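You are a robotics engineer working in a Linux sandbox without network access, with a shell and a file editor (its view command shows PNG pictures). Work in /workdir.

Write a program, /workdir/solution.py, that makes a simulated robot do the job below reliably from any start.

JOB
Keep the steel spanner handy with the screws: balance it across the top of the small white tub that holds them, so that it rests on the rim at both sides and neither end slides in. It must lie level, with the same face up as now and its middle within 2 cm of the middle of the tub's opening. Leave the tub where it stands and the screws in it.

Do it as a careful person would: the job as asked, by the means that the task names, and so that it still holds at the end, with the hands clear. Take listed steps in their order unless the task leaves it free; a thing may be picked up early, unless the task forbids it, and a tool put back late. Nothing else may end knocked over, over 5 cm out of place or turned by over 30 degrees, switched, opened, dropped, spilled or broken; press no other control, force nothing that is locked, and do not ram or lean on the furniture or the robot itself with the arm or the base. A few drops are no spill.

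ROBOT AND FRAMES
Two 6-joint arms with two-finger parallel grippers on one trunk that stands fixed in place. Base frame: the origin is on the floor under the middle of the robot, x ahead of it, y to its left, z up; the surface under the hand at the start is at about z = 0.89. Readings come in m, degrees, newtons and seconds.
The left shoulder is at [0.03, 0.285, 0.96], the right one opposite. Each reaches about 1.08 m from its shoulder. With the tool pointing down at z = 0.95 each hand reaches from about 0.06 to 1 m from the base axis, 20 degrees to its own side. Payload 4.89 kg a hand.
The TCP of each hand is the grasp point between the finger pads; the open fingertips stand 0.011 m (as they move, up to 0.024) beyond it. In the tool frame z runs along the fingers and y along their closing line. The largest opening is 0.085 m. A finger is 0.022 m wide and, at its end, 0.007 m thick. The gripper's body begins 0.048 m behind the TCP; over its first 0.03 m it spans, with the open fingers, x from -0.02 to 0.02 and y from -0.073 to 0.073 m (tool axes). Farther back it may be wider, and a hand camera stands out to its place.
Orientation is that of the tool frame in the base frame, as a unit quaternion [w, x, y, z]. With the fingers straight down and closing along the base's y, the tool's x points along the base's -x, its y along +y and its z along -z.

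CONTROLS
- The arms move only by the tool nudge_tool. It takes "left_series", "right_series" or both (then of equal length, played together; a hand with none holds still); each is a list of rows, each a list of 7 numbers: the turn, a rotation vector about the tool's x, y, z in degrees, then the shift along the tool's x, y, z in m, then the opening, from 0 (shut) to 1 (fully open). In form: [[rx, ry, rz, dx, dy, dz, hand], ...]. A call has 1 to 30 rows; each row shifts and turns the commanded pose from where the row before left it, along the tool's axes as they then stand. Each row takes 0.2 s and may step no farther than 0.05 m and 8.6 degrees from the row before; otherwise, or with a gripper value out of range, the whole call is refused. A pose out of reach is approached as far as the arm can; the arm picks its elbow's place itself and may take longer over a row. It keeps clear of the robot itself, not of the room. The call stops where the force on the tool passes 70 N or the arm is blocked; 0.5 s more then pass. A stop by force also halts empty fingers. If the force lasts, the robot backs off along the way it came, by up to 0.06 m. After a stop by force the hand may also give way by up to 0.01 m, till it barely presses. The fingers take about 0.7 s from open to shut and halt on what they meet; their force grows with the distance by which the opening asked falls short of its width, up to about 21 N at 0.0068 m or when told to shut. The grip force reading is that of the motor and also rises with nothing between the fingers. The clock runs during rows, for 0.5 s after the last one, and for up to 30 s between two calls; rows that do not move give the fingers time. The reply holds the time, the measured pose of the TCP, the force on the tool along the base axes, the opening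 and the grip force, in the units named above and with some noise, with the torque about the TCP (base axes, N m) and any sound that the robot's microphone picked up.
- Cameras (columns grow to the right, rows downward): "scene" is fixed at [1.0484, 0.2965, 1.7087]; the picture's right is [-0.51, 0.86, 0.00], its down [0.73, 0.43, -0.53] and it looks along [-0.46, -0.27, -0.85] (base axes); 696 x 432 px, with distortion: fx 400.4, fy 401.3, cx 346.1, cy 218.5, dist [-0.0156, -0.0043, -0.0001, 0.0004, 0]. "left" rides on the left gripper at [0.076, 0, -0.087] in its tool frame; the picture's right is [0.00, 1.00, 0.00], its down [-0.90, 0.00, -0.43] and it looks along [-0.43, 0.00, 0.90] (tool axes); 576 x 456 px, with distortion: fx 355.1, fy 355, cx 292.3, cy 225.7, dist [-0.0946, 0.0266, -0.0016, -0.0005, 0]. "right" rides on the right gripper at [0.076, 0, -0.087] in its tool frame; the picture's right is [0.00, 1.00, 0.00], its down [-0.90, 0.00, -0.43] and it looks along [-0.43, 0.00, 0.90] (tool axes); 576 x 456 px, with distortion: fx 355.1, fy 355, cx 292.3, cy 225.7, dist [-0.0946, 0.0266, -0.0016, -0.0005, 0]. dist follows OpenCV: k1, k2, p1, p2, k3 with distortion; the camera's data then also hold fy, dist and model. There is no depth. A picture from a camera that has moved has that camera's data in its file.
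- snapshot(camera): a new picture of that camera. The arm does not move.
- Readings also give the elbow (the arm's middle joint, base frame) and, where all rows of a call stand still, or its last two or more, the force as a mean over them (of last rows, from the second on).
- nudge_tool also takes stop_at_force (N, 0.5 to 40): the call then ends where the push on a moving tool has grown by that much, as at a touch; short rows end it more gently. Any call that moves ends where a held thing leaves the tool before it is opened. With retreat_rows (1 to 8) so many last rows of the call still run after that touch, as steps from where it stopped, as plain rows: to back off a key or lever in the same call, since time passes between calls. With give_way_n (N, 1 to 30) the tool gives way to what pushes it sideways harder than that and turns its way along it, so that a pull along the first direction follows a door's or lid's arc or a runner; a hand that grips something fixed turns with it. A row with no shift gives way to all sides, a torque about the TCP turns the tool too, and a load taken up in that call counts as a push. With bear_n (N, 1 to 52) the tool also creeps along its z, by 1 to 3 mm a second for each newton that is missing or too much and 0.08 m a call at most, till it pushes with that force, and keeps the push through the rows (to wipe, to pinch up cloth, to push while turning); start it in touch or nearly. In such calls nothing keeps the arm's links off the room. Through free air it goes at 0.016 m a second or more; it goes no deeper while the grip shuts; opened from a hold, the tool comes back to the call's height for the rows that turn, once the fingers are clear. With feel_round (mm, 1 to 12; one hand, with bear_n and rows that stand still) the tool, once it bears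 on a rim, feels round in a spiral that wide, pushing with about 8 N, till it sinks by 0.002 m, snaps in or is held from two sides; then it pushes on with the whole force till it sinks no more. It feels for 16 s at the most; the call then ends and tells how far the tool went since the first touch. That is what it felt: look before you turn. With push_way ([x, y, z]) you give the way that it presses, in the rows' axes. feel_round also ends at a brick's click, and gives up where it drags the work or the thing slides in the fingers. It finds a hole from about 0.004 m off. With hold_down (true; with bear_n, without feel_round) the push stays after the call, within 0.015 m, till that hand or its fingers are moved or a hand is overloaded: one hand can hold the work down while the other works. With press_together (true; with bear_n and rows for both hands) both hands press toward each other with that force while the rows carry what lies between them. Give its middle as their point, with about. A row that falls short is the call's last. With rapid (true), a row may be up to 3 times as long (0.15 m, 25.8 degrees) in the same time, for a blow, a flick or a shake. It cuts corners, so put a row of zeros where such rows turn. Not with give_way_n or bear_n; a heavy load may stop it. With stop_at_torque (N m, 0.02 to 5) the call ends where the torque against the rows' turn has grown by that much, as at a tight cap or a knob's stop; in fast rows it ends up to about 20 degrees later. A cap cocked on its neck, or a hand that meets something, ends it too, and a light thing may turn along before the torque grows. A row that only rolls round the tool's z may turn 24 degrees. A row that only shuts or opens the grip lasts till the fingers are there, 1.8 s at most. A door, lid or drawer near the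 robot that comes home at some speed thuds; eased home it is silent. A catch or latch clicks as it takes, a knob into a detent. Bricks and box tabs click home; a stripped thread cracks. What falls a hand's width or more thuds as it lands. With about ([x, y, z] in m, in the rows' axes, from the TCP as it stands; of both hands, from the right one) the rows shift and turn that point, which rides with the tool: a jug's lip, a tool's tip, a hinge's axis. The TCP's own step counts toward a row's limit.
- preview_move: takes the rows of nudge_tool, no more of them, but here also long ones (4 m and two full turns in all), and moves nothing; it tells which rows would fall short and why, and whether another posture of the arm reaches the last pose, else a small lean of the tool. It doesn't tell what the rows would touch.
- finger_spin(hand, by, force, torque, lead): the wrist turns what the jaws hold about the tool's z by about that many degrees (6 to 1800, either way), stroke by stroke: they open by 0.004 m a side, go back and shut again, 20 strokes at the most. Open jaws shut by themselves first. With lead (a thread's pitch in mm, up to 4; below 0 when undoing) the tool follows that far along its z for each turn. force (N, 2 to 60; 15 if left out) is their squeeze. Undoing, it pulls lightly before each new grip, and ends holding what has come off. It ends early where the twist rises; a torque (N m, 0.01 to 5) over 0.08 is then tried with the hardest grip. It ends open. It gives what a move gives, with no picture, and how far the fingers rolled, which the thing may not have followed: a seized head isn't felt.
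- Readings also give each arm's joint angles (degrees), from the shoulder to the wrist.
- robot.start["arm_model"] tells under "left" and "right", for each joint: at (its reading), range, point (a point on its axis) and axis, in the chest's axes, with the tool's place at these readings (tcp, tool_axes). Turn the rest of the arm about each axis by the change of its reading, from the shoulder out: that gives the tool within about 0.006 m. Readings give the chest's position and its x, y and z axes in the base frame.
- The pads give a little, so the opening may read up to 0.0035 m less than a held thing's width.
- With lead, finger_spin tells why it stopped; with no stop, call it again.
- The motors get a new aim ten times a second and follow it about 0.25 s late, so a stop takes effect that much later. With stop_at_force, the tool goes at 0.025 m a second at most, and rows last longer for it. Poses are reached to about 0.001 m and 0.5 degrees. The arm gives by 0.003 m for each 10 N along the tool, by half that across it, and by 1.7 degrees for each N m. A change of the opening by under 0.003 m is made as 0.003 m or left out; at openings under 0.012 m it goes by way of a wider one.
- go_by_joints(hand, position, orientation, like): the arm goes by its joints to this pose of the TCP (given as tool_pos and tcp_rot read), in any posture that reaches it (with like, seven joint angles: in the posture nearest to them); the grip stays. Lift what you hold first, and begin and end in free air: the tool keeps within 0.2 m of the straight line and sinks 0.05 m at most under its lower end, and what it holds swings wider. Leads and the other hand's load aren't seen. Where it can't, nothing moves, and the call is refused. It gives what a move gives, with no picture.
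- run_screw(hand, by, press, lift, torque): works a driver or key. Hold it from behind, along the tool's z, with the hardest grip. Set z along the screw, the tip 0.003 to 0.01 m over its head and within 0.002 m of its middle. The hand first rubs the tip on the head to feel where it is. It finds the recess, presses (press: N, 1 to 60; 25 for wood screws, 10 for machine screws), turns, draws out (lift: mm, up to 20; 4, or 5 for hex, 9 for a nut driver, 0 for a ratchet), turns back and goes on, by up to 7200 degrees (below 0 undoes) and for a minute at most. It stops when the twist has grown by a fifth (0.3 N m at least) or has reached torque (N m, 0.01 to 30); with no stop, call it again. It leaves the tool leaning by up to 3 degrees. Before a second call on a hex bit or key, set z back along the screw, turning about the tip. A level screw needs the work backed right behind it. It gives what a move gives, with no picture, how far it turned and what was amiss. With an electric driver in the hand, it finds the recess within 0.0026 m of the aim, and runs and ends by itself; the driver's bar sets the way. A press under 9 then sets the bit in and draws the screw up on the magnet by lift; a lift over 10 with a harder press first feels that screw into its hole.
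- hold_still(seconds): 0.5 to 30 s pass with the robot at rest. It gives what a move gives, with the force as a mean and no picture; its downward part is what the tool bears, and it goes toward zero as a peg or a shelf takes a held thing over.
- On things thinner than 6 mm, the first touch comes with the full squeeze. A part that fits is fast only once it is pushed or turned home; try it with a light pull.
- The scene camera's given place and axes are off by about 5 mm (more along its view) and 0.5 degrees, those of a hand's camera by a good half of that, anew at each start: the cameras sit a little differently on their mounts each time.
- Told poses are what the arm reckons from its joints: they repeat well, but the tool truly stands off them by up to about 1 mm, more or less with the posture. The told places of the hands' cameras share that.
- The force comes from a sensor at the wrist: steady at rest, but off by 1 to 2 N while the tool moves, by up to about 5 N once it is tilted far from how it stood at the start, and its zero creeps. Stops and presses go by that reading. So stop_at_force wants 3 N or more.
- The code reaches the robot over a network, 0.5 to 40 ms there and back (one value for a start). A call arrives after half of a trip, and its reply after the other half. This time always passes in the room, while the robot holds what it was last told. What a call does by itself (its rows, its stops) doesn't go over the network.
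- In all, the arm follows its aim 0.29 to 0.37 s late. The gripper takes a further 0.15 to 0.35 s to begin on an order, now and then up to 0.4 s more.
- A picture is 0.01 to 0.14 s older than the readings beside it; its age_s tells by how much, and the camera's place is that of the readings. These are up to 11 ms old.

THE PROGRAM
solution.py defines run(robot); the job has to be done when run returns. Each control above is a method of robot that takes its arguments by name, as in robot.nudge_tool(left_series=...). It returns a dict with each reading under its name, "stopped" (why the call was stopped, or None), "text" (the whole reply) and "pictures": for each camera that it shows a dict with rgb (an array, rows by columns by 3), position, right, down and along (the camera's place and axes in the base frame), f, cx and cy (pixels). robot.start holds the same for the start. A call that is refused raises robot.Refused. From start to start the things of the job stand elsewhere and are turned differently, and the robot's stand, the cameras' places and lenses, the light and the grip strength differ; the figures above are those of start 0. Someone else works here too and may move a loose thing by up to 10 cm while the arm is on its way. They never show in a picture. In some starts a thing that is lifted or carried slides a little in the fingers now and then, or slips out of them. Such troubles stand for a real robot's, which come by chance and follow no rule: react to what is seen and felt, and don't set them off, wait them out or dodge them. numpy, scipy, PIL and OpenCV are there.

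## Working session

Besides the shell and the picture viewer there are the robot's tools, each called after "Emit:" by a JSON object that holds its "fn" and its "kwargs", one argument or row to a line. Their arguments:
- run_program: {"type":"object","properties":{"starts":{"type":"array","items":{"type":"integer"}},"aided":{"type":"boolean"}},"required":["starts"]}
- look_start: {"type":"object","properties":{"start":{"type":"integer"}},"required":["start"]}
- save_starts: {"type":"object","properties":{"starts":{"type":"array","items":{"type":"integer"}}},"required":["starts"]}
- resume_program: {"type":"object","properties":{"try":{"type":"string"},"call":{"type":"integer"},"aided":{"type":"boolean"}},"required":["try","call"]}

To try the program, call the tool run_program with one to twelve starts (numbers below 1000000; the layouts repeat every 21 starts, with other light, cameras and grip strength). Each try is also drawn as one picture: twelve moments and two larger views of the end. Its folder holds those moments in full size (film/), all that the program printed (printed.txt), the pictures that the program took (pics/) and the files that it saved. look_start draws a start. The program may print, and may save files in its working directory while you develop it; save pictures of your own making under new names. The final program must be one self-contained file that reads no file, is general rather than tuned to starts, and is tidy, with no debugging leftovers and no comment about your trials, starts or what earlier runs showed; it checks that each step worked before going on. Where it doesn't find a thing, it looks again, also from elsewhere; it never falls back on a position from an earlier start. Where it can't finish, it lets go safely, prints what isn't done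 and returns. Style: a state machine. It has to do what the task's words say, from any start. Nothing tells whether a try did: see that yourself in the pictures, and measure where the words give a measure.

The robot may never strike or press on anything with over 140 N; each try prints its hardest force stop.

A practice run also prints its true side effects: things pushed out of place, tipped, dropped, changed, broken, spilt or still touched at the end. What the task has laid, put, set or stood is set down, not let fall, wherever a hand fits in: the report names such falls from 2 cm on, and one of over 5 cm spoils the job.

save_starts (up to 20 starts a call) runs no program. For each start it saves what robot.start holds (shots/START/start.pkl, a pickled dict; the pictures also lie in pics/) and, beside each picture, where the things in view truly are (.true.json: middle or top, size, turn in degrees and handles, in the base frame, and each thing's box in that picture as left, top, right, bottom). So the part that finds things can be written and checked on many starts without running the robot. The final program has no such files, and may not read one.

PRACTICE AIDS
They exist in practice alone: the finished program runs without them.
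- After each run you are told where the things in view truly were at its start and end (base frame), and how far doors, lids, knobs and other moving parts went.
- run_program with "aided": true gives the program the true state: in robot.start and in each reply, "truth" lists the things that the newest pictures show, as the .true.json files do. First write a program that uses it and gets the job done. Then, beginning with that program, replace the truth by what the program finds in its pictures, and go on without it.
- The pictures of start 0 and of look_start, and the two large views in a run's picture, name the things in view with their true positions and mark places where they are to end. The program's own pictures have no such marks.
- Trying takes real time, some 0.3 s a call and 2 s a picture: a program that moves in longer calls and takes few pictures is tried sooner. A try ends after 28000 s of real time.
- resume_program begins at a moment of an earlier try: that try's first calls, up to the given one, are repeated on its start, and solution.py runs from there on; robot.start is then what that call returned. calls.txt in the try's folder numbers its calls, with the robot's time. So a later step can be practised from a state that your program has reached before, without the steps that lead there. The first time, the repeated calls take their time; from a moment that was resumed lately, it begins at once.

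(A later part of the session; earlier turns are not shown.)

Emit:
{"fn": "run_program", "kwargs": {
  "starts": [100,101,102,103,104,105,106,107,108,109,110,111]
}}

```text
start 100: the program ran to its end; ended at 47 s after 29 calls; force stops 0; side effects: none; picture: runs/017_start100/film.png
truly, at the start (base frame, m): spanner middle [0.754, -0.158, 0.894], turned 90.0 degrees; screw tub middle [0.878, -0.047, 0.912], turned -96.0 degrees; thumbscrew middle [0.848, -0.086, 0.902], turned -96.0 degrees; thumbscrew middle [0.849, -0.059, 0.902], turned -97.0 degrees
truly, at the end (base frame, m): spanner middle [0.878, -0.048, 0.937], turned 174.0 degrees; screw tub middle [0.878, -0.047, 0.912], turned -96.0 degrees
truly, parts that move: first pine bench laptop power button slides from 0 (shut) to 2 (open) mm: -0 at the start, -0 to -0 on the way, -0 at the end
Done: the spanner lies across the tub, 0 mm from its middle.

start 101: the program ran to its end; ended at 47 s after 29 calls; force stops 0; side effects: none; picture: runs/017_start101/film.png
truly, at the start (base frame, m): spanner middle [0.784, -0.26, 0.894], turned 90.0 degrees; screw tub middle [0.838, -0.079, 0.912], turned 166.0 degrees; thumbscrew middle [0.804, -0.044, 0.902], turned 166.0 degrees; thumbscrew middle [0.83, -0.049, 0.902], turned 165.0 degrees; thumbscrew middle [0.859, -0.057, 0.902], turned 163.0 degrees; thumbscrew middle [0.883, -0.064, 0.902], turned 164.0 degrees; first pine bench laptop power button middle [0.956, 0.22, 0.909], slid to -0.0 (shut 0.0, open 0.002); thumbscrew middle [0.879, -0.09, 0.902], turned 168.0 degrees; laptop middle [0.87, 0.4, 0.899], turned -93.0 degrees
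truly, at the end (base frame, m): spanner middle [0.836, -0.079, 0.937], turned 76.0 degrees; screw tub middle [0.838, -0.079, 0.912], turned 165.0 degrees; laptop memory module middle [0.67, 0.65, 0.892], turned 20.0 degrees
truly, parts that move: first pine bench laptop power button slides from 0 (shut) to 2 (open) mm: -0 at the start, -0 to -0 on the way, -0 at the end
Done: the spanner lies across the tub, 0 mm from its middle.

start 102: the program ran to its end; ended at 103 s after 74 calls; force stops 0; side effects: none; picture: runs/017_start102/film.png
truly, at the start (base frame, m): spanner middle [0.656, -0.09, 0.894], turned 90.0 degrees; screw tub middle [0.698, 0.099, 0.912], turned 164.0 degrees; thumbscrew middle [0.665, 0.135, 0.902], turned 164.0 degrees; thumbscrew middle [0.691, 0.129, 0.902], turned 164.0 degrees; thumbscrew middle [0.719, 0.121, 0.902], turned 162.0 degrees; thumbscrew middle [0.743, 0.113, 0.902], turned 162.0 degrees; thumbscrew middle [0.738, 0.087, 0.902], turned 167.0 degrees; first pine bench laptop power button middle [0.906, 0.32, 0.909], slid to -0.0 (shut 0.0, open 0.002)
truly, at the end (base frame, m): spanner middle [0.697, 0.1, 0.937], turned 75.0 degrees; screw tub middle [0.698, 0.099, 0.912], turned 164.0 degrees
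truly, parts that move: first pine bench laptop power button slides from 0 (shut) to 2 (open) mm: -0 at the start, -0 to -0 on the way, -0 at the end
carry: stopped in row 4 (left hand): the held thing left the tool; the commanded pose is now the measured one
lift: stopped in row 5 (left hand): the held thing left the tool; the commanded pose is now the measured one
Done: the spanner lies across the tub, 1 mm from its middle.

start 103: the program ran to its end; ended at 92 s after 55 calls; force stops 0; side effects: none; picture: runs/017_start103/film.png
truly, at the start (base frame, m): spanner middle [0.835, -0.136, 0.894], turned 90.0 degrees; screw tub middle [0.928, 0.152, 0.912], turned 117.0 degrees
truly, at the end (base frame, m): spanner middle [0.929, 0.151, 0.937], turned -152.0 degrees; screw tub middle [0.928, 0.152, 0.912], turned 117.0 degrees
truly, parts that move: first pine bench laptop lid turns from 0 (shut) to 130 (open) degrees: 108 at the start, 108 to 108 on the way, 108 at the end
Done: the spanner lies across the tub, 0 mm from its middle.

start 104: the program ran to its end; ended at 71 s after 42 calls; force stops 0; side effects: none; picture: runs/017_start104/film.png
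truly, at the start (base frame, m): spanner middle [0.773, -0.121, 0.894], turned 90.0 degrees; screw tub middle [0.836, 0.09, 0.912], turned 134.0 degrees; thumbscrew middle [0.825, 0.137, 0.902], turned 134.0 degrees; thumbscrew middle [0.845, 0.12, 0.902], turned 134.0 degrees
truly, at the end (base frame, m): spanner middle [0.834, 0.091, 0.937], turned 45.0 degrees; screw tub middle [0.836, 0.09, 0.912], turned 134.0 degrees
truly, parts that move: first pine bench laptop power button slides from 0 (shut) to 2 (open) mm: -0 at the start, -0 to -0 on the way, -0 at the end; first pine bench laptop lid turns from 0 (shut) to 130 (open) degrees: 108 at the start, 108 to 108 on the way, 108 at the end
Done: the spanner lies across the tub, 1 mm from its middle.

start 105: the program ran to its end; ended at 62 s after 41 calls; force stops 0; side effects: none; picture: runs/017_start105/film.png
truly, at the start (base frame, m): spanner middle [0.622, -0.147, 0.894], turned 90.0 degrees; screw tub middle [0.888, 0.108, 0.912], turned 49.0 degrees
truly, at the end (base frame, m): spanner middle [0.887, 0.106, 0.937], turned 139.0 degrees; screw tub middle [0.888, 0.108, 0.912], turned 49.0 degrees
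truly, parts that move: first pine bench laptop lid turns from 0 (shut) to 130 (open) degrees: 108 at the start, 108 to 108 on the way, 108 at the end; first pine bench laptop power button slides from 0 (shut) to 2 (open) mm: -0 at the start, -0 to -0 on the way, -0 at the end
Done: the spanner lies across the tub, 1 mm from its middle.

start 106: the program ran to its end; ended at 79 s after 42 calls; force stops 0; side effects: none; picture: runs/017_start106/film.png
truly, at the start (base frame, m): spanner middle [0.768, 0.012, 0.894], turned 90.0 degrees; screw tub middle [0.898, 0.172, 0.912], turned -167.0 degrees; thumbscrew middle [0.852, 0.188, 0.902], turned -167.0 degrees; thumbscrew middle [0.878, 0.195, 0.902], turned -168.0 degrees; thumbscrew middle [0.907, 0.201, 0.902], turned -170.0 degrees
truly, at the end (base frame, m): spanner middle [0.896, 0.172, 0.937], turned 103.0 degrees; screw tub middle [0.898, 0.172, 0.912], turned -167.0 degrees
truly, parts that move: first pine bench laptop power button slides from 0 (shut) to 2 (open) mm: -0 at the start, -0 to -0 on the way, -0 at the end; first pine bench laptop lid turns from 0 (shut) to 130 (open) degrees: 108 at the start, 108 to 108 on the way, 108 at the end
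Done: the spanner lies across the tub, 1 mm from its middle.

start 107: the program ran to its end; ended at 46 s after 29 calls; force stops 0; side effects: none; picture: runs/017_start107/film.png
truly, at the start (base frame, m): spanner middle [0.669, -0.012, 0.894], turned 90.0 degrees; screw tub middle [0.806, 0.056, 0.912], turned 177.0 degrees; thumbscrew middle [0.766, 0.083, 0.902], turned 177.0 degrees; thumbscrew middle [0.792, 0.084, 0.902], turned 177.0 degrees; thumbscrew middle [0.822, 0.082, 0.902], turned 175.0 degrees; thumbscrew middle [0.847, 0.08, 0.902], turned 175.0 degrees; thumbscrew middle [0.848, 0.053, 0.902], turned -180.0 degrees; first pine bench laptop power button middle [0.956, 0.27, 0.909], slid to -0.0 (shut 0.0, open 0.002); laptop middle [0.87, 0.45, 0.899], turned -93.0 degrees
truly, at the end (base frame, m): spanner middle [0.804, 0.057, 0.937], turned 88.0 degrees; screw tub middle [0.806, 0.056, 0.912], turned 177.0 degrees
truly, parts that move: first pine bench laptop power button slides from 0 (shut) to 2 (open) mm: -0 at the start, -0 to -0 on the way, -0 at the end
Done: the spanner lies across the tub, 1 mm from its middle.

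start 108: the program ran to its end; ended at 48 s after 29 calls; force stops 0; side effects: none; picture: runs/017_start108/film.png
truly, at the start (base frame, m): spanner middle [0.651, -0.034, 0.894], turned 90.0 degrees; screw tub middle [0.86, 0.148, 0.912], turned 116.0 degrees; laptop middle [0.87, 0.45, 0.899], turned -93.0 degrees; thumbscrew middle [0.865, 0.196, 0.902], turned 116.0 degrees
truly, at the end (base frame, m): spanner middle [0.86, 0.149, 0.937], turned -153.0 degrees; screw tub middle [0.86, 0.148, 0.912], turned 116.0 degrees
truly, parts that move: first pine bench laptop power button slides from 0 (shut) to 2 (open) mm: -0 at the start, -0 to -0 on the way, -0 at the end; first pine bench laptop lid turns from 0 (shut) to 130 (open) degrees: 108 at the start, 108 to 108 on the way, 108 at the end
Done: the spanner lies across the tub, 2 mm from its middle.

start 109: the program ran to its end; ended at 66 s after 44 calls; force stops 0; side effects: none; picture: runs/017_start109/film.png
truly, at the start (base frame, m): spanner middle [0.754, -0.131, 0.894], turned 90.0 degrees; screw tub middle [0.849, 0.18, 0.912], turned 45.0 degrees; thumbscrew middle [0.818, 0.151, 0.902], turned 48.0 degrees; thumbscrew middle [0.839, 0.134, 0.902], turned 43.0 degrees; thumbscrew middle [0.857, 0.151, 0.902], turned 42.0 degrees
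truly, at the end (base frame, m): spanner middle [0.848, 0.18, 0.937], turned 136.0 degrees; screw tub middle [0.849, 0.18, 0.912], turned 45.0 degrees
truly, parts that move: first pine bench laptop power button slides from 0 (shut) to 2 (open) mm: -0 at the start, -0 to -0 on the way, -0 at the end; first pine bench laptop lid turns from 0 (shut) to 130 (open) degrees: 108 at the start, 108 to 108 on the way, 108 at the end
Done: the spanner lies across the tub, 1 mm from its middle.

start 110: the program ran to its end; ended at 63 s after 41 calls; force stops 0; side effects: none; picture: runs/017_start110/film.png
truly, at the start (base frame, m): spanner middle [0.582, -0.096, 0.894], turned 90.0 degrees; screw tub middle [0.865, 0.008, 0.912], turned 2.0 degrees; thumbscrew middle [0.826, -0.019, 0.902], turned 0.0 degrees; thumbscrew middle [0.823, 0.008, 0.902], turned 4.0 degrees; thumbscrew middle [0.851, -0.019, 0.902], turned -1.0 degrees; thumbscrew middle [0.881, -0.019, 0.902], turned 1.0 degrees; thumbscrew middle [0.907, -0.016, 0.902], turned 2.0 degrees
truly, at the end (base frame, m): spanner middle [0.863, 0.008, 0.937], turned 92.0 degrees; screw tub middle [0.865, 0.008, 0.912], turned 1.0 degrees
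Done: the spanner lies across the tub, 1 mm from its middle.

start 111: the program ran to its end; ended at 77 s after 51 calls; force stops 0; side effects: none; picture: runs/017_start111/film.png
truly, at the start (base frame, m): spanner middle [0.695, -0.077, 0.894], turned 90.0 degrees; screw tub middle [0.882, 0.02, 0.912], turned 170.0 degrees; thumbscrew middle [0.846, 0.052, 0.902], turned 170.0 degrees; first pine bench laptop power button middle [0.906, 0.32, 0.909], slid to -0.0 (shut 0.0, open 0.002); thumbscrew middle [0.872, 0.05, 0.902], turned 169.0 degrees; thumbscrew middle [0.901, 0.044, 0.902], turned 167.0 degrees; laptop middle [0.82, 0.5, 0.899], turned -93.0 degrees; thumbscrew middle [0.926, 0.038, 0.902], turned 168.0 degrees; thumbscrew middle [0.923, 0.012, 0.902], turned 173.0 degrees
truly, at the end (base frame, m): spanner middle [0.88, 0.021, 0.937], turned 81.0 degrees; screw tub middle [0.882, 0.02, 0.912], turned 170.0 degrees
truly, parts that move: first pine bench laptop power button slides from 0 (shut) to 2 (open) mm: -0 at the start, -0 to -0 on the way, -0 at the end
lift: stopped in row 5 (left hand): the held thing left the tool; the commanded pose is now the measured one
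Done: the spanner lies across the tub, 1 mm from its middle.
```

```bash
cd /workdir; md5sum solution.py dev/final_v1.py; wc solution.py; ls runs | tail -30
```

```text
902716afa0e7f169a4d29ee060bcad6a  solution.py
902716afa0e7f169a4d29ee060bcad6a  dev/final_v1.py
 1182  6008 53030 solution.py
015_start80
015_start81
015_start82
015_start83
015_start84
015_start85
015_start86
015_start87
015_start88
015_start89
016_start90
016_start91
016_start92
016_start93
016_start94
016_start95
016_start96
016_start97
017_start100
017_start101
017_start102
017_start103
017_start104
017_start105
017_start106
017_start107
017_start108
017_start109
017_start110
017_start111
```

```bash
cd /workdir; cat solution.py
```

```text
"""Balance the spanner across the rim of the screw tub.

Both things are found by fitting their outlines to the edges in the pictures: roughly with the
scene camera, exactly with a hand's camera. A state machine (class Job) picks the spanner up by
its shaft, lays it across the narrow way of the tub, and checks the result before it leaves.
"""
import copy
import itertools
from collections import Counter
from dataclasses import dataclass, replace

import cv2
import numpy as np
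from scipy.spatial.transform import Rotation

UP = np.array([0.0, 0.0, 1.0])

# The things, in m. A spanner's pose is that of the middle of its shaft, x toward the open end.
# A tub's pose is that of the middle of its opening, x along its length.
DESK_Z = 0.89
TUB_HALF = np.array([0.065, 0.050])
TUB_HEIGHT = 0.045
TUB_WALL = 0.003
SPANNER_HALF = 0.087
SHAFT_WIDTH = 0.0135
SHAFT_OVER_DESK = 0.004
SHAFT_OVER_RIM = 0.002
RIM_Z = DESK_Z + TUB_HEIGHT
LYING_Z = DESK_Z + SHAFT_OVER_DESK

# Least share of an outline that a picture has to show.
TUB_SCORE = 0.52
SPANNER_SCORE = 0.6
SURE_SCORE = 0.7

# The hand, in m and N.
FULL_OPENING = 0.085
FINGER_HALF_WIDTH = 0.011
FINGER_ROOM = 0.009
TOUCH_FORCE = 3.0
CARRY_OVER_RIM = 0.014
LOOK_HEIGHT = 0.107

# A lay is accepted within these, in m and degrees.
MIDDLE_TOLERANCE = 0.013
LEVEL_TOLERANCE = 3.5

# Awkwardness of a one-handed plan from which passing the spanner over by the desk is better.
RELAY_COST = 4.5


# ---------------------------------------------------------------------------------------------
# Geometry
# ---------------------------------------------------------------------------------------------

def turn(yaw=0.0, pitch=0.0, roll=0.0):
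    """Rotation matrix from angles in degrees."""
    return Rotation.from_euler("ZYX", [yaw, pitch, roll], degrees=True).as_matrix()


@dataclass(frozen=True)
class Pose:
    pos: np.ndarray
    rot: np.ndarray

    def __matmul__(self, other):
        return Pose(self.pos + self.rot @ other.pos, self.rot @ other.rot)

    def inverse(self):
        return Pose(-self.rot.T @ self.pos, self.rot.T)

    def apply(self, points):
        return np.asarray(points) @ self.rot.T + self.pos

    def shifted(self, shift):
        return Pose(self.pos + shift, self.rot)

    def at_height(self, z):
        return Pose(np.array([self.pos[0], self.pos[1], z]), self.rot)

    def toward(self, other, share):
        swing = Rotation.from_matrix(self.rot.T @ other.rot).as_rotvec()
        return Pose(self.pos + share * (other.pos - self.pos),
                    self.rot @ Rotation.from_rotvec(share * swing).as_matrix())

    def gap(self, other):
        """Distance to the other pose as seen from above."""
        return float(np.linalg.norm((other.pos - self.pos)[:2]))

    def angle(self, other):
        return float(np.degrees(Rotation.from_matrix(self.rot.T @ other.rot).magnitude()))

    @property
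    def yaw(self):
        return float(np.degrees(np.arctan2(self.rot[1, 0], self.rot[0, 0])))

    @property
    def pitch(self):
        return float(np.degrees(-np.arcsin(np.clip(self.rot[2, 0], -1, 1))))

    @property
    def roll(self):
        return float(np.degrees(np.arctan2(self.rot[2, 1], self.rot[2, 2])))


def level(x, y, z):
    return Pose(np.array([x, y, z], float), np.eye(3))


def beyond_rim(points, tub):
    """How far outside the tub's walls each point lies (inside: below 0), and how far over them."""
    local = tub.inverse().apply(points)
    return (abs(local[..., :2]) - TUB_HALF).max(-1), local[..., 2]


def fingertip_reach(width):
    """How far the fingertips stand beyond the TCP at this opening."""
    return float(np.interp(width, [SHAFT_WIDTH, 0.034, 0.06, FULL_OPENING],
                           [0.024, 0.0232, 0.019, 0.011]))


# ---------------------------------------------------------------------------------------------
# Outlines
# ---------------------------------------------------------------------------------------------

class Outline:
    """Points along a thing's edges, in parts that all have to show in a picture.

    lines: (part, corners in m). With signed, the picture gets paler to each line's right.
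    """

    def __init__(self, lines, spacing, signed):
        points, tangents, parts = [], [], []
        for part, corners in lines:
            corners = np.asarray(corners, float)
            for a, b in zip(corners[:-1], corners[1:]):
                length = np.linalg.norm(b - a)
                count = max(1, round(length / spacing))
                points += [a + (b - a) * (i + 0.5) / count for i in range(count)]
                tangents += [(b - a) / length] * count
                parts += [part] * count
        self.points, self.tangents = np.array(points), np.array(tangents)
        self.parts = np.array(parts)
        self.members = (self.parts[:, None] == np.unique(self.parts)).astype(np.float32)
        self.signed = signed


def spanner_outline(face):
    """face is 1 where the open jaw points to the left of the shaft, -1 where to the right."""
    circle = np.radians(np.arange(0, 361, 20))
    ring = [(-77.5 + 10 * np.cos(a), 10 * np.sin(a), 3.5) for a in circle[3:-3]]
    bore = [(-77.5 + 7 * np.cos(a), 7 * np.sin(a), 4.5) for a in circle]
    shaft = [(-66, 7.0), (-55, 6.6), (20, 6.6), (40, 7.1), (50, 8.0), (59, 9.3)]
    short_jaw = [(59.7, 9.3), (62.2, 12.9), (66.7, 15.7), (72.8, 16.8), (77.8, 16), (82, 13.2)]
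    mouth = [(82, 11.6), (68.6, 8.1), (67.1, 0.1), (72.4, -5.8), (86.1, -1.8)]
    long_jaw = [(86.6, -4.3), (83.9, -8.8), (78.9, -12.1), (73.3, -13.3), (67.8, -12.4),
                (62.8, -9.7)]
    lines = [(0, ring), (0, bore),
             (1, [(x, y, 0) for x, y in shaft]), (2, [(x, -y, 0) for x, y in shaft]),
             (3, [(x, y, 1) for x, y in short_jaw]), (3, [(x, y, 1) for x, y in long_jaw]),
             (4, [(x, y, 2) for x, y in mouth])]
    return Outline([(part, np.array(line) * [1e-3, 1e-3 * face, 1e-3]) for part, line in lines],
                   spacing=0.0035, signed=False)


def tub_outline(eye):
    """The rim's inner edge, and the outer contour as seen from the eye (in the tub's axes)."""
    corners = np.array([(1, 1), (-1, 1), (-1, -1), (1, -1), (1, 1)])
    lines = []
    for side in range(4):
        ends = corners[side:side + 2]
        wall_shows = ends.mean(0) @ eye[:2] > abs(ends.mean(0)) @ TUB_HALF
        lines += [(side, np.c_[ends * (TUB_HALF - TUB_WALL), np.zeros(2)]),
                  (side, np.c_[ends[::-1] * TUB_HALF, np.full(2, -TUB_HEIGHT * wall_shows)])]
    return Outline(lines, spacing=0.007, signed=True)


SPANNER = {face: spanner_outline(face) for face in (1, -1)}
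RIM = tub_outline(eye=UP)


# ---------------------------------------------------------------------------------------------
# Pictures
# ---------------------------------------------------------------------------------------------

def sample(image, pixels):
    """Bilinear look-up at pixels of any shape (..., 2); zero outside the image."""
    flat = pixels.reshape(-1, 2).astype(np.float32)
    grid = np.pad(flat, ((0, -len(flat) % 1024), (0, 0))).reshape(-1, 1024, 2)
    values = cv2.remap(image, grid, None, cv2.INTER_LINEAR)
    channels = image.shape[2:]
    return values.reshape(-1, *channels)[:len(flat)].reshape(*pixels.shape[:-1], *channels)


def gradients(image):
    return (cv2.Scharr(image, cv2.CV_32F, 1, 0, scale=1 / 32),
            cv2.Scharr(image, cv2.CV_32F, 0, 1, scale=1 / 32))


def edge_evidence(gx, gy, nx, ny, signed, faint):
    """Strength of the change along the normal n, and from 0 to 1 how clear an edge that is.

    Signed edges are judged by the blue channel, where white stands out best from wood.
    """
    across, along = gx * nx + gy * ny, gy * nx - gx * ny
    if signed:
        across, along = np.maximum(across[..., 2], 0) ** 2, along[..., 2] ** 2
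    else:
        across, along = (across ** 2).mean(-1), (along ** 2).mean(-1)
    return np.sqrt(across), across / (across + 6 * along + faint ** 2)


class View:
    """One picture with its camera. For a hand's camera, give the tool's pose and the opening."""

    FAINT = 0.035

    def __init__(self, picture, tool=None, width=None, height_error=0.0):
        self.eye = np.array(picture["position"], float) - height_error * UP
        self.axes = np.array([picture["right"], picture["down"], picture["along"]], float)
        self.focal = np.array([picture["f"], picture.get("fy", picture["f"])])
        self.centre = np.array([picture["cx"], picture["cy"]])
        self.lens = np.array(picture.get("dist", np.zeros(5)), float)
        rgb = cv2.GaussianBlur(np.asarray(picture["rgb"], np.float32), (0, 0), 0.7)
        self.image = np.log(rgb + np.float32(0.2 * rgb.mean() + 1))
        self.gx, self.gy = gradients(self.image)
        self.clear = np.zeros(rgb.shape[:2], np.float32)
        self.clear[2:-2, 2:-2] = 1
        self.tub = None
        if tool is not None:
            self.hide_fingers(tool, width)

    def hide(self, pose, box):
        """Mark what a box (its ranges along the pose's axes) covers as not seen."""
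        pixels, _ = self.project(pose.apply(list(itertools.product(*box))))
        cv2.fillConvexPoly(self.clear, cv2.convexHull(pixels.round().astype(np.int32)), 0)

    def hide_fingers(self, tool, width):
        tip = fingertip_reach(width)
        for side in (1, -1):
            finger, link = side * (width / 2 + np.array([(0, 0.013), (0.002, 0.04)]))
            self.hide(tool, [(-0.011, 0.011), finger, (tip - 0.05, tip)])
            self.hide(tool, [(-0.02, 0.02), link, (-0.06, tip - 0.046)])

    def behind(self, spanner):
        """This view without the strip that the spanner covers."""
        view = copy.copy(self)
        view.clear = self.clear.copy()
        view.hide(spanner, [(-SPANNER_HALF, SPANNER_HALF), (-0.01, 0.01), (-0.003, 0.003)])
        return view

    def past(self, tub):
        """This view without what the tub's walls hide."""
        view = copy.copy(self)
        view.tub = tub
        return view

    def project(self, points):
        """Pixels of the points, and whether each is in front of the camera."""
        local = (points - self.eye) @ self.axes.T
        depth = np.maximum(local[..., 2], 0.01)
        x, y = np.clip(local[..., 0] / depth, -2, 2), np.clip(local[..., 1] / depth, -2, 2)
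        k1, k2, p1, p2, k3 = self.lens
        r = np.minimum(x * x + y * y, 1.6)
        gain = 1 + r * (k1 + r * (k2 + r * k3))
        bent = np.stack([x * gain + 2 * p1 * x * y + p2 * (r + 2 * x * x),
                         y * gain + 2 * p2 * x * y + p1 * (r + 2 * y * y)], -1)
        return bent * self.focal + self.centre, local[..., 2] > 0.01

    def locate(self, points):
        """Pixels of the points, and whether the picture shows each."""
        pixels, seen = self.project(points)
        if self.tub is not None:
            outside, height = beyond_rim(points, self.tub)
            share = np.maximum(-height, 0) / np.maximum(self.eye[2] - points[..., 2], 0.01)
            at_rim = points + share[..., None] * (self.eye - points)
            seen &= (outside > 0) == (beyond_rim(at_rim, self.tub)[0] > 0)
        return pixels, seen & (sample(self.clear, pixels) > 0.99)

    def pixel_size(self, point):
        return max(float((point - self.eye) @ self.axes[2]), 0.03) / self.focal[0]

    def trace(self, points, tangents):
        """Pixels of outline points, the normals there in the picture, and which are seen."""
        pixels, seen = self.locate(points)
        way = self.project(points + 1e-3 * tangents)[0] - pixels
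        way /= np.linalg.norm(way, axis=-1, keepdims=True) + 1e-9
        return pixels, np.stack([-way[..., 1], way[..., 0]], -1), seen

    def edges(self, pixels, normals, offsets, signed):
        """edge_evidence at each of the offsets (in pixels) along each normal."""
        normals = normals[..., None, :].astype(np.float32)
        spots = pixels[..., None, :] + offsets[:, None] * normals
        return edge_evidence(sample(self.gx, spots), sample(self.gy, spots),
                             normals[..., :1], normals[..., 1:], signed, self.FAINT)

    def laid_out(self, points, cell):
        """The picture at a grid of points that lie cell apart, and which of them are seen."""
        pixels, seen = self.locate(points)
        blur = 0.4 * cell / self.pixel_size(points[seen].mean(0)) if seen.any() else 0
        image = cv2.GaussianBlur(self.image, (0, 0), blur) if blur > 0.6 else self.image
        return sample(image, pixels), seen

    def bare_desk(self, points, tub):
        """Whether each point has the colour of the desk around the tub, and whether it is seen."""
        nearby = [tub.pos + turn(yaw) @ [radius, 0, -TUB_HEIGHT]
                  for yaw in range(0, 360, 10) for radius in (0.11, 0.13, 0.15)]
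        known_pixels, known = self.locate(np.array(nearby))
        pixels, seen = self.locate(points)
        if known.sum() < 20:
            return np.zeros_like(seen), np.zeros_like(seen)
        wood = np.median(sample(self.image, known_pixels[known]), axis=0)
        unlike = sample(self.image, pixels) - wood
        shade = unlike.mean(-1)
        tint = np.linalg.norm(unlike - shade[..., None], axis=-1)
        alike = (tint < 0.03 + 0.36 * np.linalg.norm(wood - wood.mean())) & (abs(shade) < 0.6)
        return alike & seen, seen


# ---------------------------------------------------------------------------------------------
# Finding things
# ---------------------------------------------------------------------------------------------

@dataclass(frozen=True)
class Sighting:
    pose: Pose
    score: float
    face: int = 1


def sweep(view, outline, plane, half, yaws, count):
    """The likeliest sightings of an outline that lies in the plane, within half of its origin."""
    cell, ways = 0.002, 24
    pad = int(np.linalg.norm(outline.points, axis=1).max() / cell) + 2
    xs, ys = (cell * np.arange(-round(h / cell) - pad, round(h / cell) + pad + 1) for h in half)
    grid = plane.apply(np.stack(np.meshgrid(xs, ys, [0], indexing="ij"), -1)[:, :, 0])
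    image, seen = view.laid_out(grid, cell)
    seen = cv2.erode(seen.astype(np.uint8), np.ones((3, 3))) > 0
    gy, gx = gradients(image)
    layers = []
    for way in np.arange(ways) * 2 * np.pi / ways:
        _, clear = edge_evidence(gx, gy, np.float32(np.cos(way)), np.float32(np.sin(way)),
                                 outline.signed, 1.5 * View.FAINT)
        clear = np.where(seen, clear, np.float32(0.2))
        layers.append((127 * (clear + cv2.dilate(clear, np.ones((3, 3))))).astype(np.uint16))
    grid = grid[pad:-pad, pad:-pad]
    rows, columns = grid.shape[:2]
    sizes = 254.0 * outline.members.sum(0)
    best, best_yaw = np.zeros((2, rows, columns), np.float32)
    for yaw in yaws:
        rot = turn(yaw)
        cells = np.round((outline.points @ rot.T)[:, :2] / cell).astype(int) + pad
        tangents = outline.tangents @ rot.T
        normals = np.round(np.arctan2(-tangents[:, 0], tangents[:, 1]) * ways / (2 * np.pi))
< truncated lines 355-847 >
...oup": 12}

    def __init__(self, robot):
        self.robot = robot
        readings = dict(robot.start)
        self.arms = [Arm(robot, hand, readings) for hand in ("left", "right")]
        self.tub = self.spanner = None      # their poses as last seen
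        self.tub_seen = False               # whether the last look from above showed the tub
        self.face = None                    # the spanner's face that is up now
        self.wanted_face = None             # and the one that was up at first
        self.overview = None                # a view of the desk, to find free places in
        self.first_place = None             # where the spanner lay in that view
        self.looked_in_vain = []            # places without the spanner, since it was last seen
        self.grip = None
        self.misses = Counter()             # failed grips since the spanner was last lifted
        self.relay = False                  # whether this pick only moves it on the desk
        self.hold = None                    # the held spanner's pose in the tool's axes
        self.lay = None                     # the tool's pose with the spanner on the rim
        self.trouble = None

    def run(self):
        visits = dict.fromkeys(self.MOST_VISITS, 0)
        state = self.survey
        while state:
            name = state.__name__
            if name in visits:
                visits[name] += 1
                if visits[name] > self.MOST_VISITS[name]:
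                    state = self.fail(f"the step '{name}' kept failing")
            try:
                state = state()
            except (Interrupted, self.robot.Refused) as reason:
                print(f"{name}: {reason}")
                state = self.regroup

    def fail(self, trouble):
        self.trouble = trouble
        return self.give_up

    # Looking

    def scene_view(self):
        return View(self.robot.snapshot(camera="scene")["pictures"]["scene"])

    def overviews(self):
        """Views of the desk: by the scene camera, again with the arms away, then by the hands."""
        yield self.scene_view()
        self.park_all()
        yield self.scene_view()
        for arm in self.arms:
            arm.opening = FULL_OPENING
            for x, y in ((0.62, 0.15), (0.76, 0.15), (0.7, 0.02)):
                arm.travel(Pose(np.array([x, y * arm.side, 1.15]), pointing_down(180)))
                yield arm.look()
            arm.park()

    def park_all(self):
        for arm in sorted(self.arms, key=lambda other: other is not self.arm):
            arm.park()

    def look_down_on(self, yaw):
        """Bring the open hand over the spanner and look; tells whether the spanner was seen."""
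        arm = self.arm
        arm.rise(RIM_Z + 0.05)
        arm.opening = FULL_OPENING
        above = Pose(self.spanner.pos, pointing_down(yaw)) @ level(0.012, 0, -LOOK_HEIGHT)
        arm.travel(arm.leaned_into_reach(above, self.spanner.pos))
        view = arm.look()
        self.tub_seen = self.see_tub(view)
        sighting = find_spanner(view, self.tub, self.spanner)
        if sighting is None:
            self.looked_in_vain.append(self.spanner)
            return False
        self.looked_in_vain = []
        self.spanner, self.face = sighting.pose, sighting.face
        self.correct_heights(view)
        if not (on_desk(self.spanner) or well_laid(self.spanner, self.tub)):
            views = [view, *self.side_views()]
            self.spanner = spanner_in_depth(views, self.tub, self.spanner, self.face)
        return True

    def side_views(self):
        above = self.arm.aim
        for aside in (0.035, -0.035):
            self.arm.move(self.arm.leaned_into_reach(above @ level(0, aside, 0), self.spanner.pos))
            yield self.arm.look()

    def correct_heights(self, view):
        """The known height of the rim or the desk tells how far off the hand's camera sees."""
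        if self.tub_seen:
            error = self.tub.pos[2] - RIM_Z
        else:
            error = self.spanner.pos[2] - LYING_Z if on_desk(self.spanner) else 0.0
        self.arm.height_error += error
        view.eye -= error * UP
        self.tub, self.spanner = self.tub.at_height(RIM_Z), self.spanner.shifted(-error * UP)

    def see_tub(self, view):
        sighting = find_tub(view, self.tub)
        if sighting:
            self.tub = sighting.pose
        return sighting is not None

    def see_held(self, view):
        sighting = find_spanner_at(view, self.tub, self.arm.pose @ self.hold, self.face)
        if sighting:
            self.spanner = sighting.pose
            self.hold = self.arm.pose.inverse() @ sighting.pose
        return sighting is not None

    def seen_laid(self):
        """Whether the last look from above showed the spanner well laid, after it was taken."""
        return bool(self.wanted_face) and self.tub_seen and well_laid(self.spanner, self.tub)

    # States

    def survey(self):
        """Find the tub and the spanner anywhere on the desk; once misled, weigh all the views."""
        tubs, spanners = [], []
        for view in self.overviews():
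            tubs += filter(None, [find_tub(view)])
            if tubs:
                self.overview = self.overview or view
                self.tub = best_of(tubs, 1)[0].pose.at_height(RIM_Z)
            spanners += filter(None, [find_spanner(view, self.tub, not_at=self.looked_in_vain[1:])])
            if tubs and spanners and len(self.looked_in_vain) < 2:
                break
        if not (tubs and spanners):
            print(f"survey: the {'spanner' if tubs else 'tub'} is not to be seen")
            self.looked_in_vain = []
            return self.survey
        self.spanner = best_of(spanners, 1)[0].pose
        self.first_place = self.first_place or self.spanner
        return self.plan

    def plan(self):
        """Choose the hand and the grip; where no hand does it well alone, pass the spanner over."""
        picks = possible_picks(self.arms, self.spanner, self.tub, self.misses)
        if not picks:
            return self.fail("no hand can take the spanner where it lies")
        direct = plan_pick(picks, self.spanner, self.tub)
        handy = any(arm is self.laying_arm() and grip.lean == 0 and grip.shift == 0
                    for _, arm, grip in picks)
        if direct is None and handy:
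            return self.fail("the tub is out of reach")
        self.relay = direct is None or (direct[0] > RELAY_COST and not handy
                                        and on_desk(self.spanner))
        _, arm, self.grip = picks[0] if self.relay else direct
        for other in self.arms:
            if other is not arm:
                other.park()
        self.arm = arm
        return self.approach

    def laying_arm(self):
        return min(self.arms, key=lambda arm: np.linalg.norm(self.tub.pos - arm.shoulder))

    def approach(self):
        """Go over the spanner and see exactly where it lies now."""
        spanner, tub = self.spanner, self.tub
        if not self.look_down_on(spanner.yaw + self.grip.facing):
            return self.survey
        if self.seen_laid():
            return self.judge
        tool = self.grip.tool(self.spanner)
        if (spanner.gap(self.spanner) > 0.025 or spanner.angle(self.spanner) > 13
                or tub.gap(self.tub) > 0.025 or not self.grip.fits(self.spanner, self.tub)
                or not self.arm.reaches(tool.shifted(clearing_lift(self.spanner, self.tub) * UP))):
            return self.plan
        return self.descend

    def descend(self):
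        """Bring the half open fingers just over the shaft, and check that it is between them."""
        arm = self.arm
        self.misses[self.grip.facing, self.grip.shift] += 1
        ready = self.grip.tool(self.spanner).shifted(0.016 * UP)
        over = ready.at_height(max(ready.pos[2], RIM_Z + 0.04))
        arm.opening = self.grip.opening
        arm.move(arm.leaned_into_reach(over, over.pos))
        arm.set_opening(self.grip.opening)
        if arm.feel(ready, step=0.005, force=2 * TOUCH_FORCE):
            raise Interrupted("the fingers met something on their way down")
        sighting = find_spanner_at(arm.look(), self.tub, self.spanner, self.face)
        if sighting is None:
            return self.inspect
        along, aside, _ = self.spanner.inverse().apply(sighting.pose.pos)
        if abs(along) > 0.012 or abs(aside) > 0.006:
            return self.inspect
        self.spanner = self.spanner @ level(0, aside, 0)
        return self.grasp

    def grasp(self):
        """Close on the spanner; on the desk, a touch first tells how low the fingertips may go."""
        arm, tool = self.arm, self.grip.tool(self.spanner)
        arm.move(tool.shifted(0.012 * UP), step=0.004)
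        if on_desk(self.spanner):
            if not arm.feel(tool.shifted(-0.008 * UP)) or arm.pose.pos[2] > tool.pos[2] + 0.004:
                raise Interrupted("the fingertips did not meet the desk beside the spanner")
            sinks = fingertip_reach(self.grip.width) - fingertip_reach(arm.width)
            arm.move(tool.at_height(arm.pose.pos[2] + sinks + 0.0006))
        elif arm.feel(tool):
            arm.move(arm.aim.shifted(0.0015 * UP))
        arm.set_opening(0)
        self.spanner = self.grip.closed_on(self.spanner)
        self.hold = arm.pose.inverse() @ self.spanner
        if abs(arm.width - self.grip.width) > 0.005 or (
                on_desk(self.spanner)
                and not find_spanner_at(arm.look(), self.tub, self.spanner, self.face)):
            print("grasp: the spanner is not in the fingers as planned")
            return self.release
        self.misses.clear()
        self.wanted_face = self.wanted_face or self.face
        return self.lift

    def lift(self):
        """Raise the spanner until it would pass over the rim."""
        if self.relay:
            return self.set_aside
        self.arm.move(self.arm.aim.shifted(clearing_lift(self.spanner, self.tub) * UP), step=0.012)
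        return self.carry if self.arm.holding else self.release

    def carry(self):
        """Take the spanner to just over its place on the rim."""
        arm = self.arm
        plan = plan_lay(arm, arm.aim, arm.aim @ self.hold, self.tub)
        if plan is None:
            return self.set_aside
        self.lay = plan[1]
        arm.travel(self.lay.shifted((CARRY_OVER_RIM - SHAFT_OVER_RIM) * UP), step=0.02)
        return self.align

    def align(self):
        """See the rim and the held spanner in one picture, and correct until they line up."""
        arm = self.arm
        view = arm.look()
        if not arm.holding:
            return self.release
        if not self.see_held(view):
            return self.set_aside
        shift = self.hold.inverse().apply([0, 0, fingertip_reach(arm.width)])[0]
        if abs(shift) > FARTHEST_LAYING_SHIFT:
            return self.set_aside
        if not self.see_tub(view.behind(self.spanner)):
            sighting = find_tub(self.scene_view())
            if sighting is None:
                return self.set_aside
            if sighting.pose.gap(self.tub) > 0.02:
                self.tub = sighting.pose.at_height(RIM_Z)
        plan = plan_lay(arm, arm.pose, self.spanner, self.tub)
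        if plan is None or plan[1].gap(arm.pose) > 0.02 or plan[1].angle(arm.pose) > 13:
            return self.carry
        self.lay = plan[1]
        return self.lower

    def lower(self):
        """Let the spanner down until the rim bears it."""
        arm = self.arm
        above = self.lay.shifted((CARRY_OVER_RIM - SHAFT_OVER_RIM) * UP)
        arm.move(above, self.lay.shifted(0.007 * UP), step=0.005)
        touched = arm.feel(self.lay.shifted(-0.007 * UP))
        if arm.holding and not (touched and arm.pose.pos[2] < self.lay.pos[2] + 0.005):
            print("lower: the rim was not felt where it was seen")
            arm.move(above, step=0.005)
            return self.align
        return self.release

    def set_aside(self):
        """Put the spanner down on free desk, where the hand nearer to the tub can take it anew."""
        arm, taker = self.arm, self.laying_arm()
        spanner = arm.aim @ self.hold
        for place in free_places(self.overview, self.first_place, spanner, self.tub):
            target = place @ self.hold.inverse()
            lift = clearing_lift(place, self.tub) * UP
            takes = (Grip(facing).tool(place).shifted(lift) for facing in (0, 180))
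            if arm.reaches(target.shifted(lift)) and any(taker.reaches(t, 0.02) for t in takes):
                break
        else:
            return self.fail("there is no free place to take the spanner anew")
        arm.move(arm.aim.shifted(max(clearing_lift(spanner, self.tub), 0) * UP), step=0.012)
        arm.travel(target.shifted(lift), step=0.02)
        arm.move(target.shifted(0.012 * UP), step=0.01)
        if not arm.feel(target.shifted(-0.008 * UP)):
            raise Interrupted("the desk was not felt under the spanner")
        return self.release

    def release(self):
        """Open the fingers a little and draw them out."""
        arm = self.arm
        self.spanner = arm.pose @ self.hold
        self.hold = None
        arm.set_opening(self.grip.opening)
        arm.rise(arm.aim.pos[2] + 0.012)
        return self.inspect

    def inspect(self):
        """Look at the spanner from above with the empty hand."""
        return self.judge if self.look_down_on(self.arm.aim.yaw) else self.survey

    def judge(self):
        """Accept the spanner as it lies, or take it anew."""
        if not self.seen_laid():
            return self.plan
        if self.face != self.wanted_face:
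            return self.fail("the spanner lies across the tub, but with its other face up")
        return self.leave

    def leave(self):
        """Take the hands away from the work."""
        self.park_all()
        print(f"Done: the spanner lies across the tub, {1000 * self.spanner.gap(self.tub):.0f} mm "
              "from its middle.")

    def regroup(self):
        """After a move that was cut short: go on from what the fingers hold."""
        self.arm.aim = self.arm.pose
        self.arm.set_opening(self.arm.opening)
        if self.hold is not None:
            return self.set_aside if self.arm.holding else self.release
        return self.inspect if self.spanner else self.survey

    def give_up(self):
        """Set down what is held, take the hands away, and say what is not done."""
        arm = self.arm
        try:
            if arm.holding:
                arm.feel(arm.aim.at_height(DESK_Z), step=0.002)
                arm.set_opening(self.grip.opening)
            self.park_all()
        except (Interrupted, self.robot.Refused) as reason:
            print(f"give_up: {reason}")
        print(f"Not done: {self.trouble}.")


def run(robot):
    Job(robot).run()
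```

View /workdir/runs/017_start102/film.png

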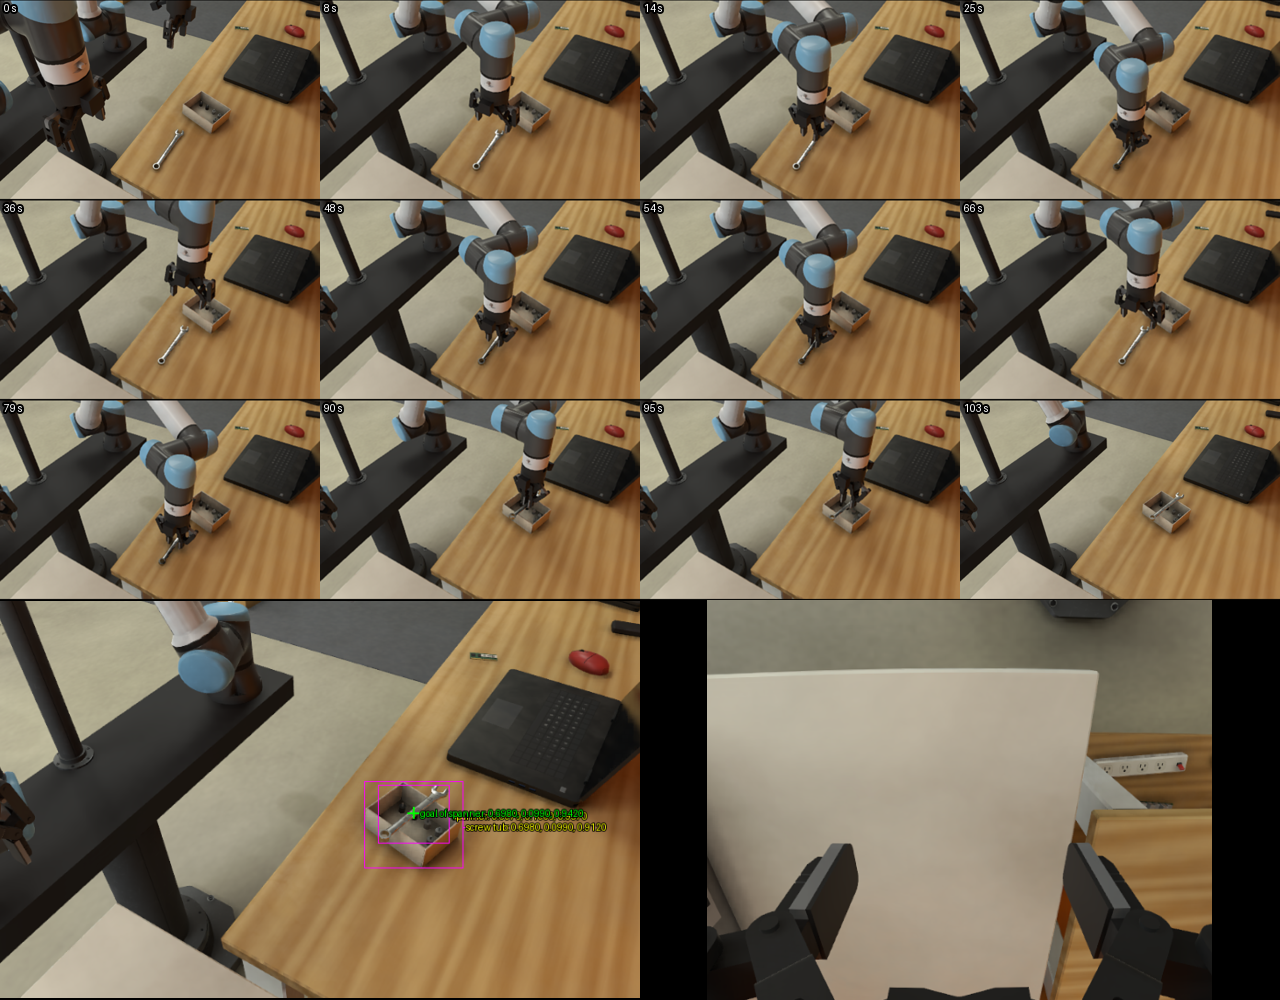

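```bash
cd /workdir; ls runs/017_start102 runs/017_start102/film; for d in runs/017_start1*; do echo "== $d"; cat $d/printed.txt; wc -l $d/calls.txt; done
```

```text
runs/017_start102:
calls.txt
film
film.png
pics
printed.txt
solution.py

runs/017_start102/film:
00_0s.png
01_8s.png
02_14s.png
03_25s.png
04_36s.png
05_48s.png
06_54s.png
07_66s.png
08_79s.png
09_90s.png
10_95s.png
11_103s.png
== runs/017_start100
Done: the spanner lies across the tub, 0 mm from its middle.
29 runs/017_start100/calls.txt
== runs/017_start101
Done: the spanner lies across the tub, 0 mm from its middle.
29 runs/017_start101/calls.txt
== runs/017_start102
carry: stopped in row 4 (left hand): the held thing left the tool; the commanded pose is now the measured one
lift: stopped in row 5 (left hand): the held thing left the tool; the commanded pose is now the measured one
Done: the spanner lies across the tub, 1 mm from its middle.
74 runs/017_start102/calls.txt
== runs/017_start103
Done: the spanner lies across the tub, 0 mm from its middle.
55 runs/017_start103/calls.txt
== runs/017_start104
Done: the spanner lies across the tub, 1 mm from its middle.
42 runs/017_start104/calls.txt
== runs/017_start105
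Done: the spanner lies across the tub, 1 mm from its middle.
41 runs/017_start105/calls.txt
== runs/017_start106
Done: the spanner lies across the tub, 1 mm from its middle.
42 runs/017_start106/calls.txt
== runs/017_start107
Done: the spanner lies across the tub, 1 mm from its middle.
29 runs/017_start107/calls.txt
== runs/017_start108
Done: the spanner lies across the tub, 2 mm from its middle.
29 runs/017_start108/calls.txt
== runs/017_start109
Done: the spanner lies across the tub, 1 mm from its middle.
44 runs/017_start109/calls.txt
== runs/017_start110
Done: the spanner lies across the tub, 1 mm from its middle.
41 runs/017_start110/calls.txt
== runs/017_start111
lift: stopped in row 5 (left hand): the held thing left the tool; the commanded pose is now the measured one
Done: the spanner lies across the tub, 1 mm from its middle.
51 runs/017_start111/calls.txt
```

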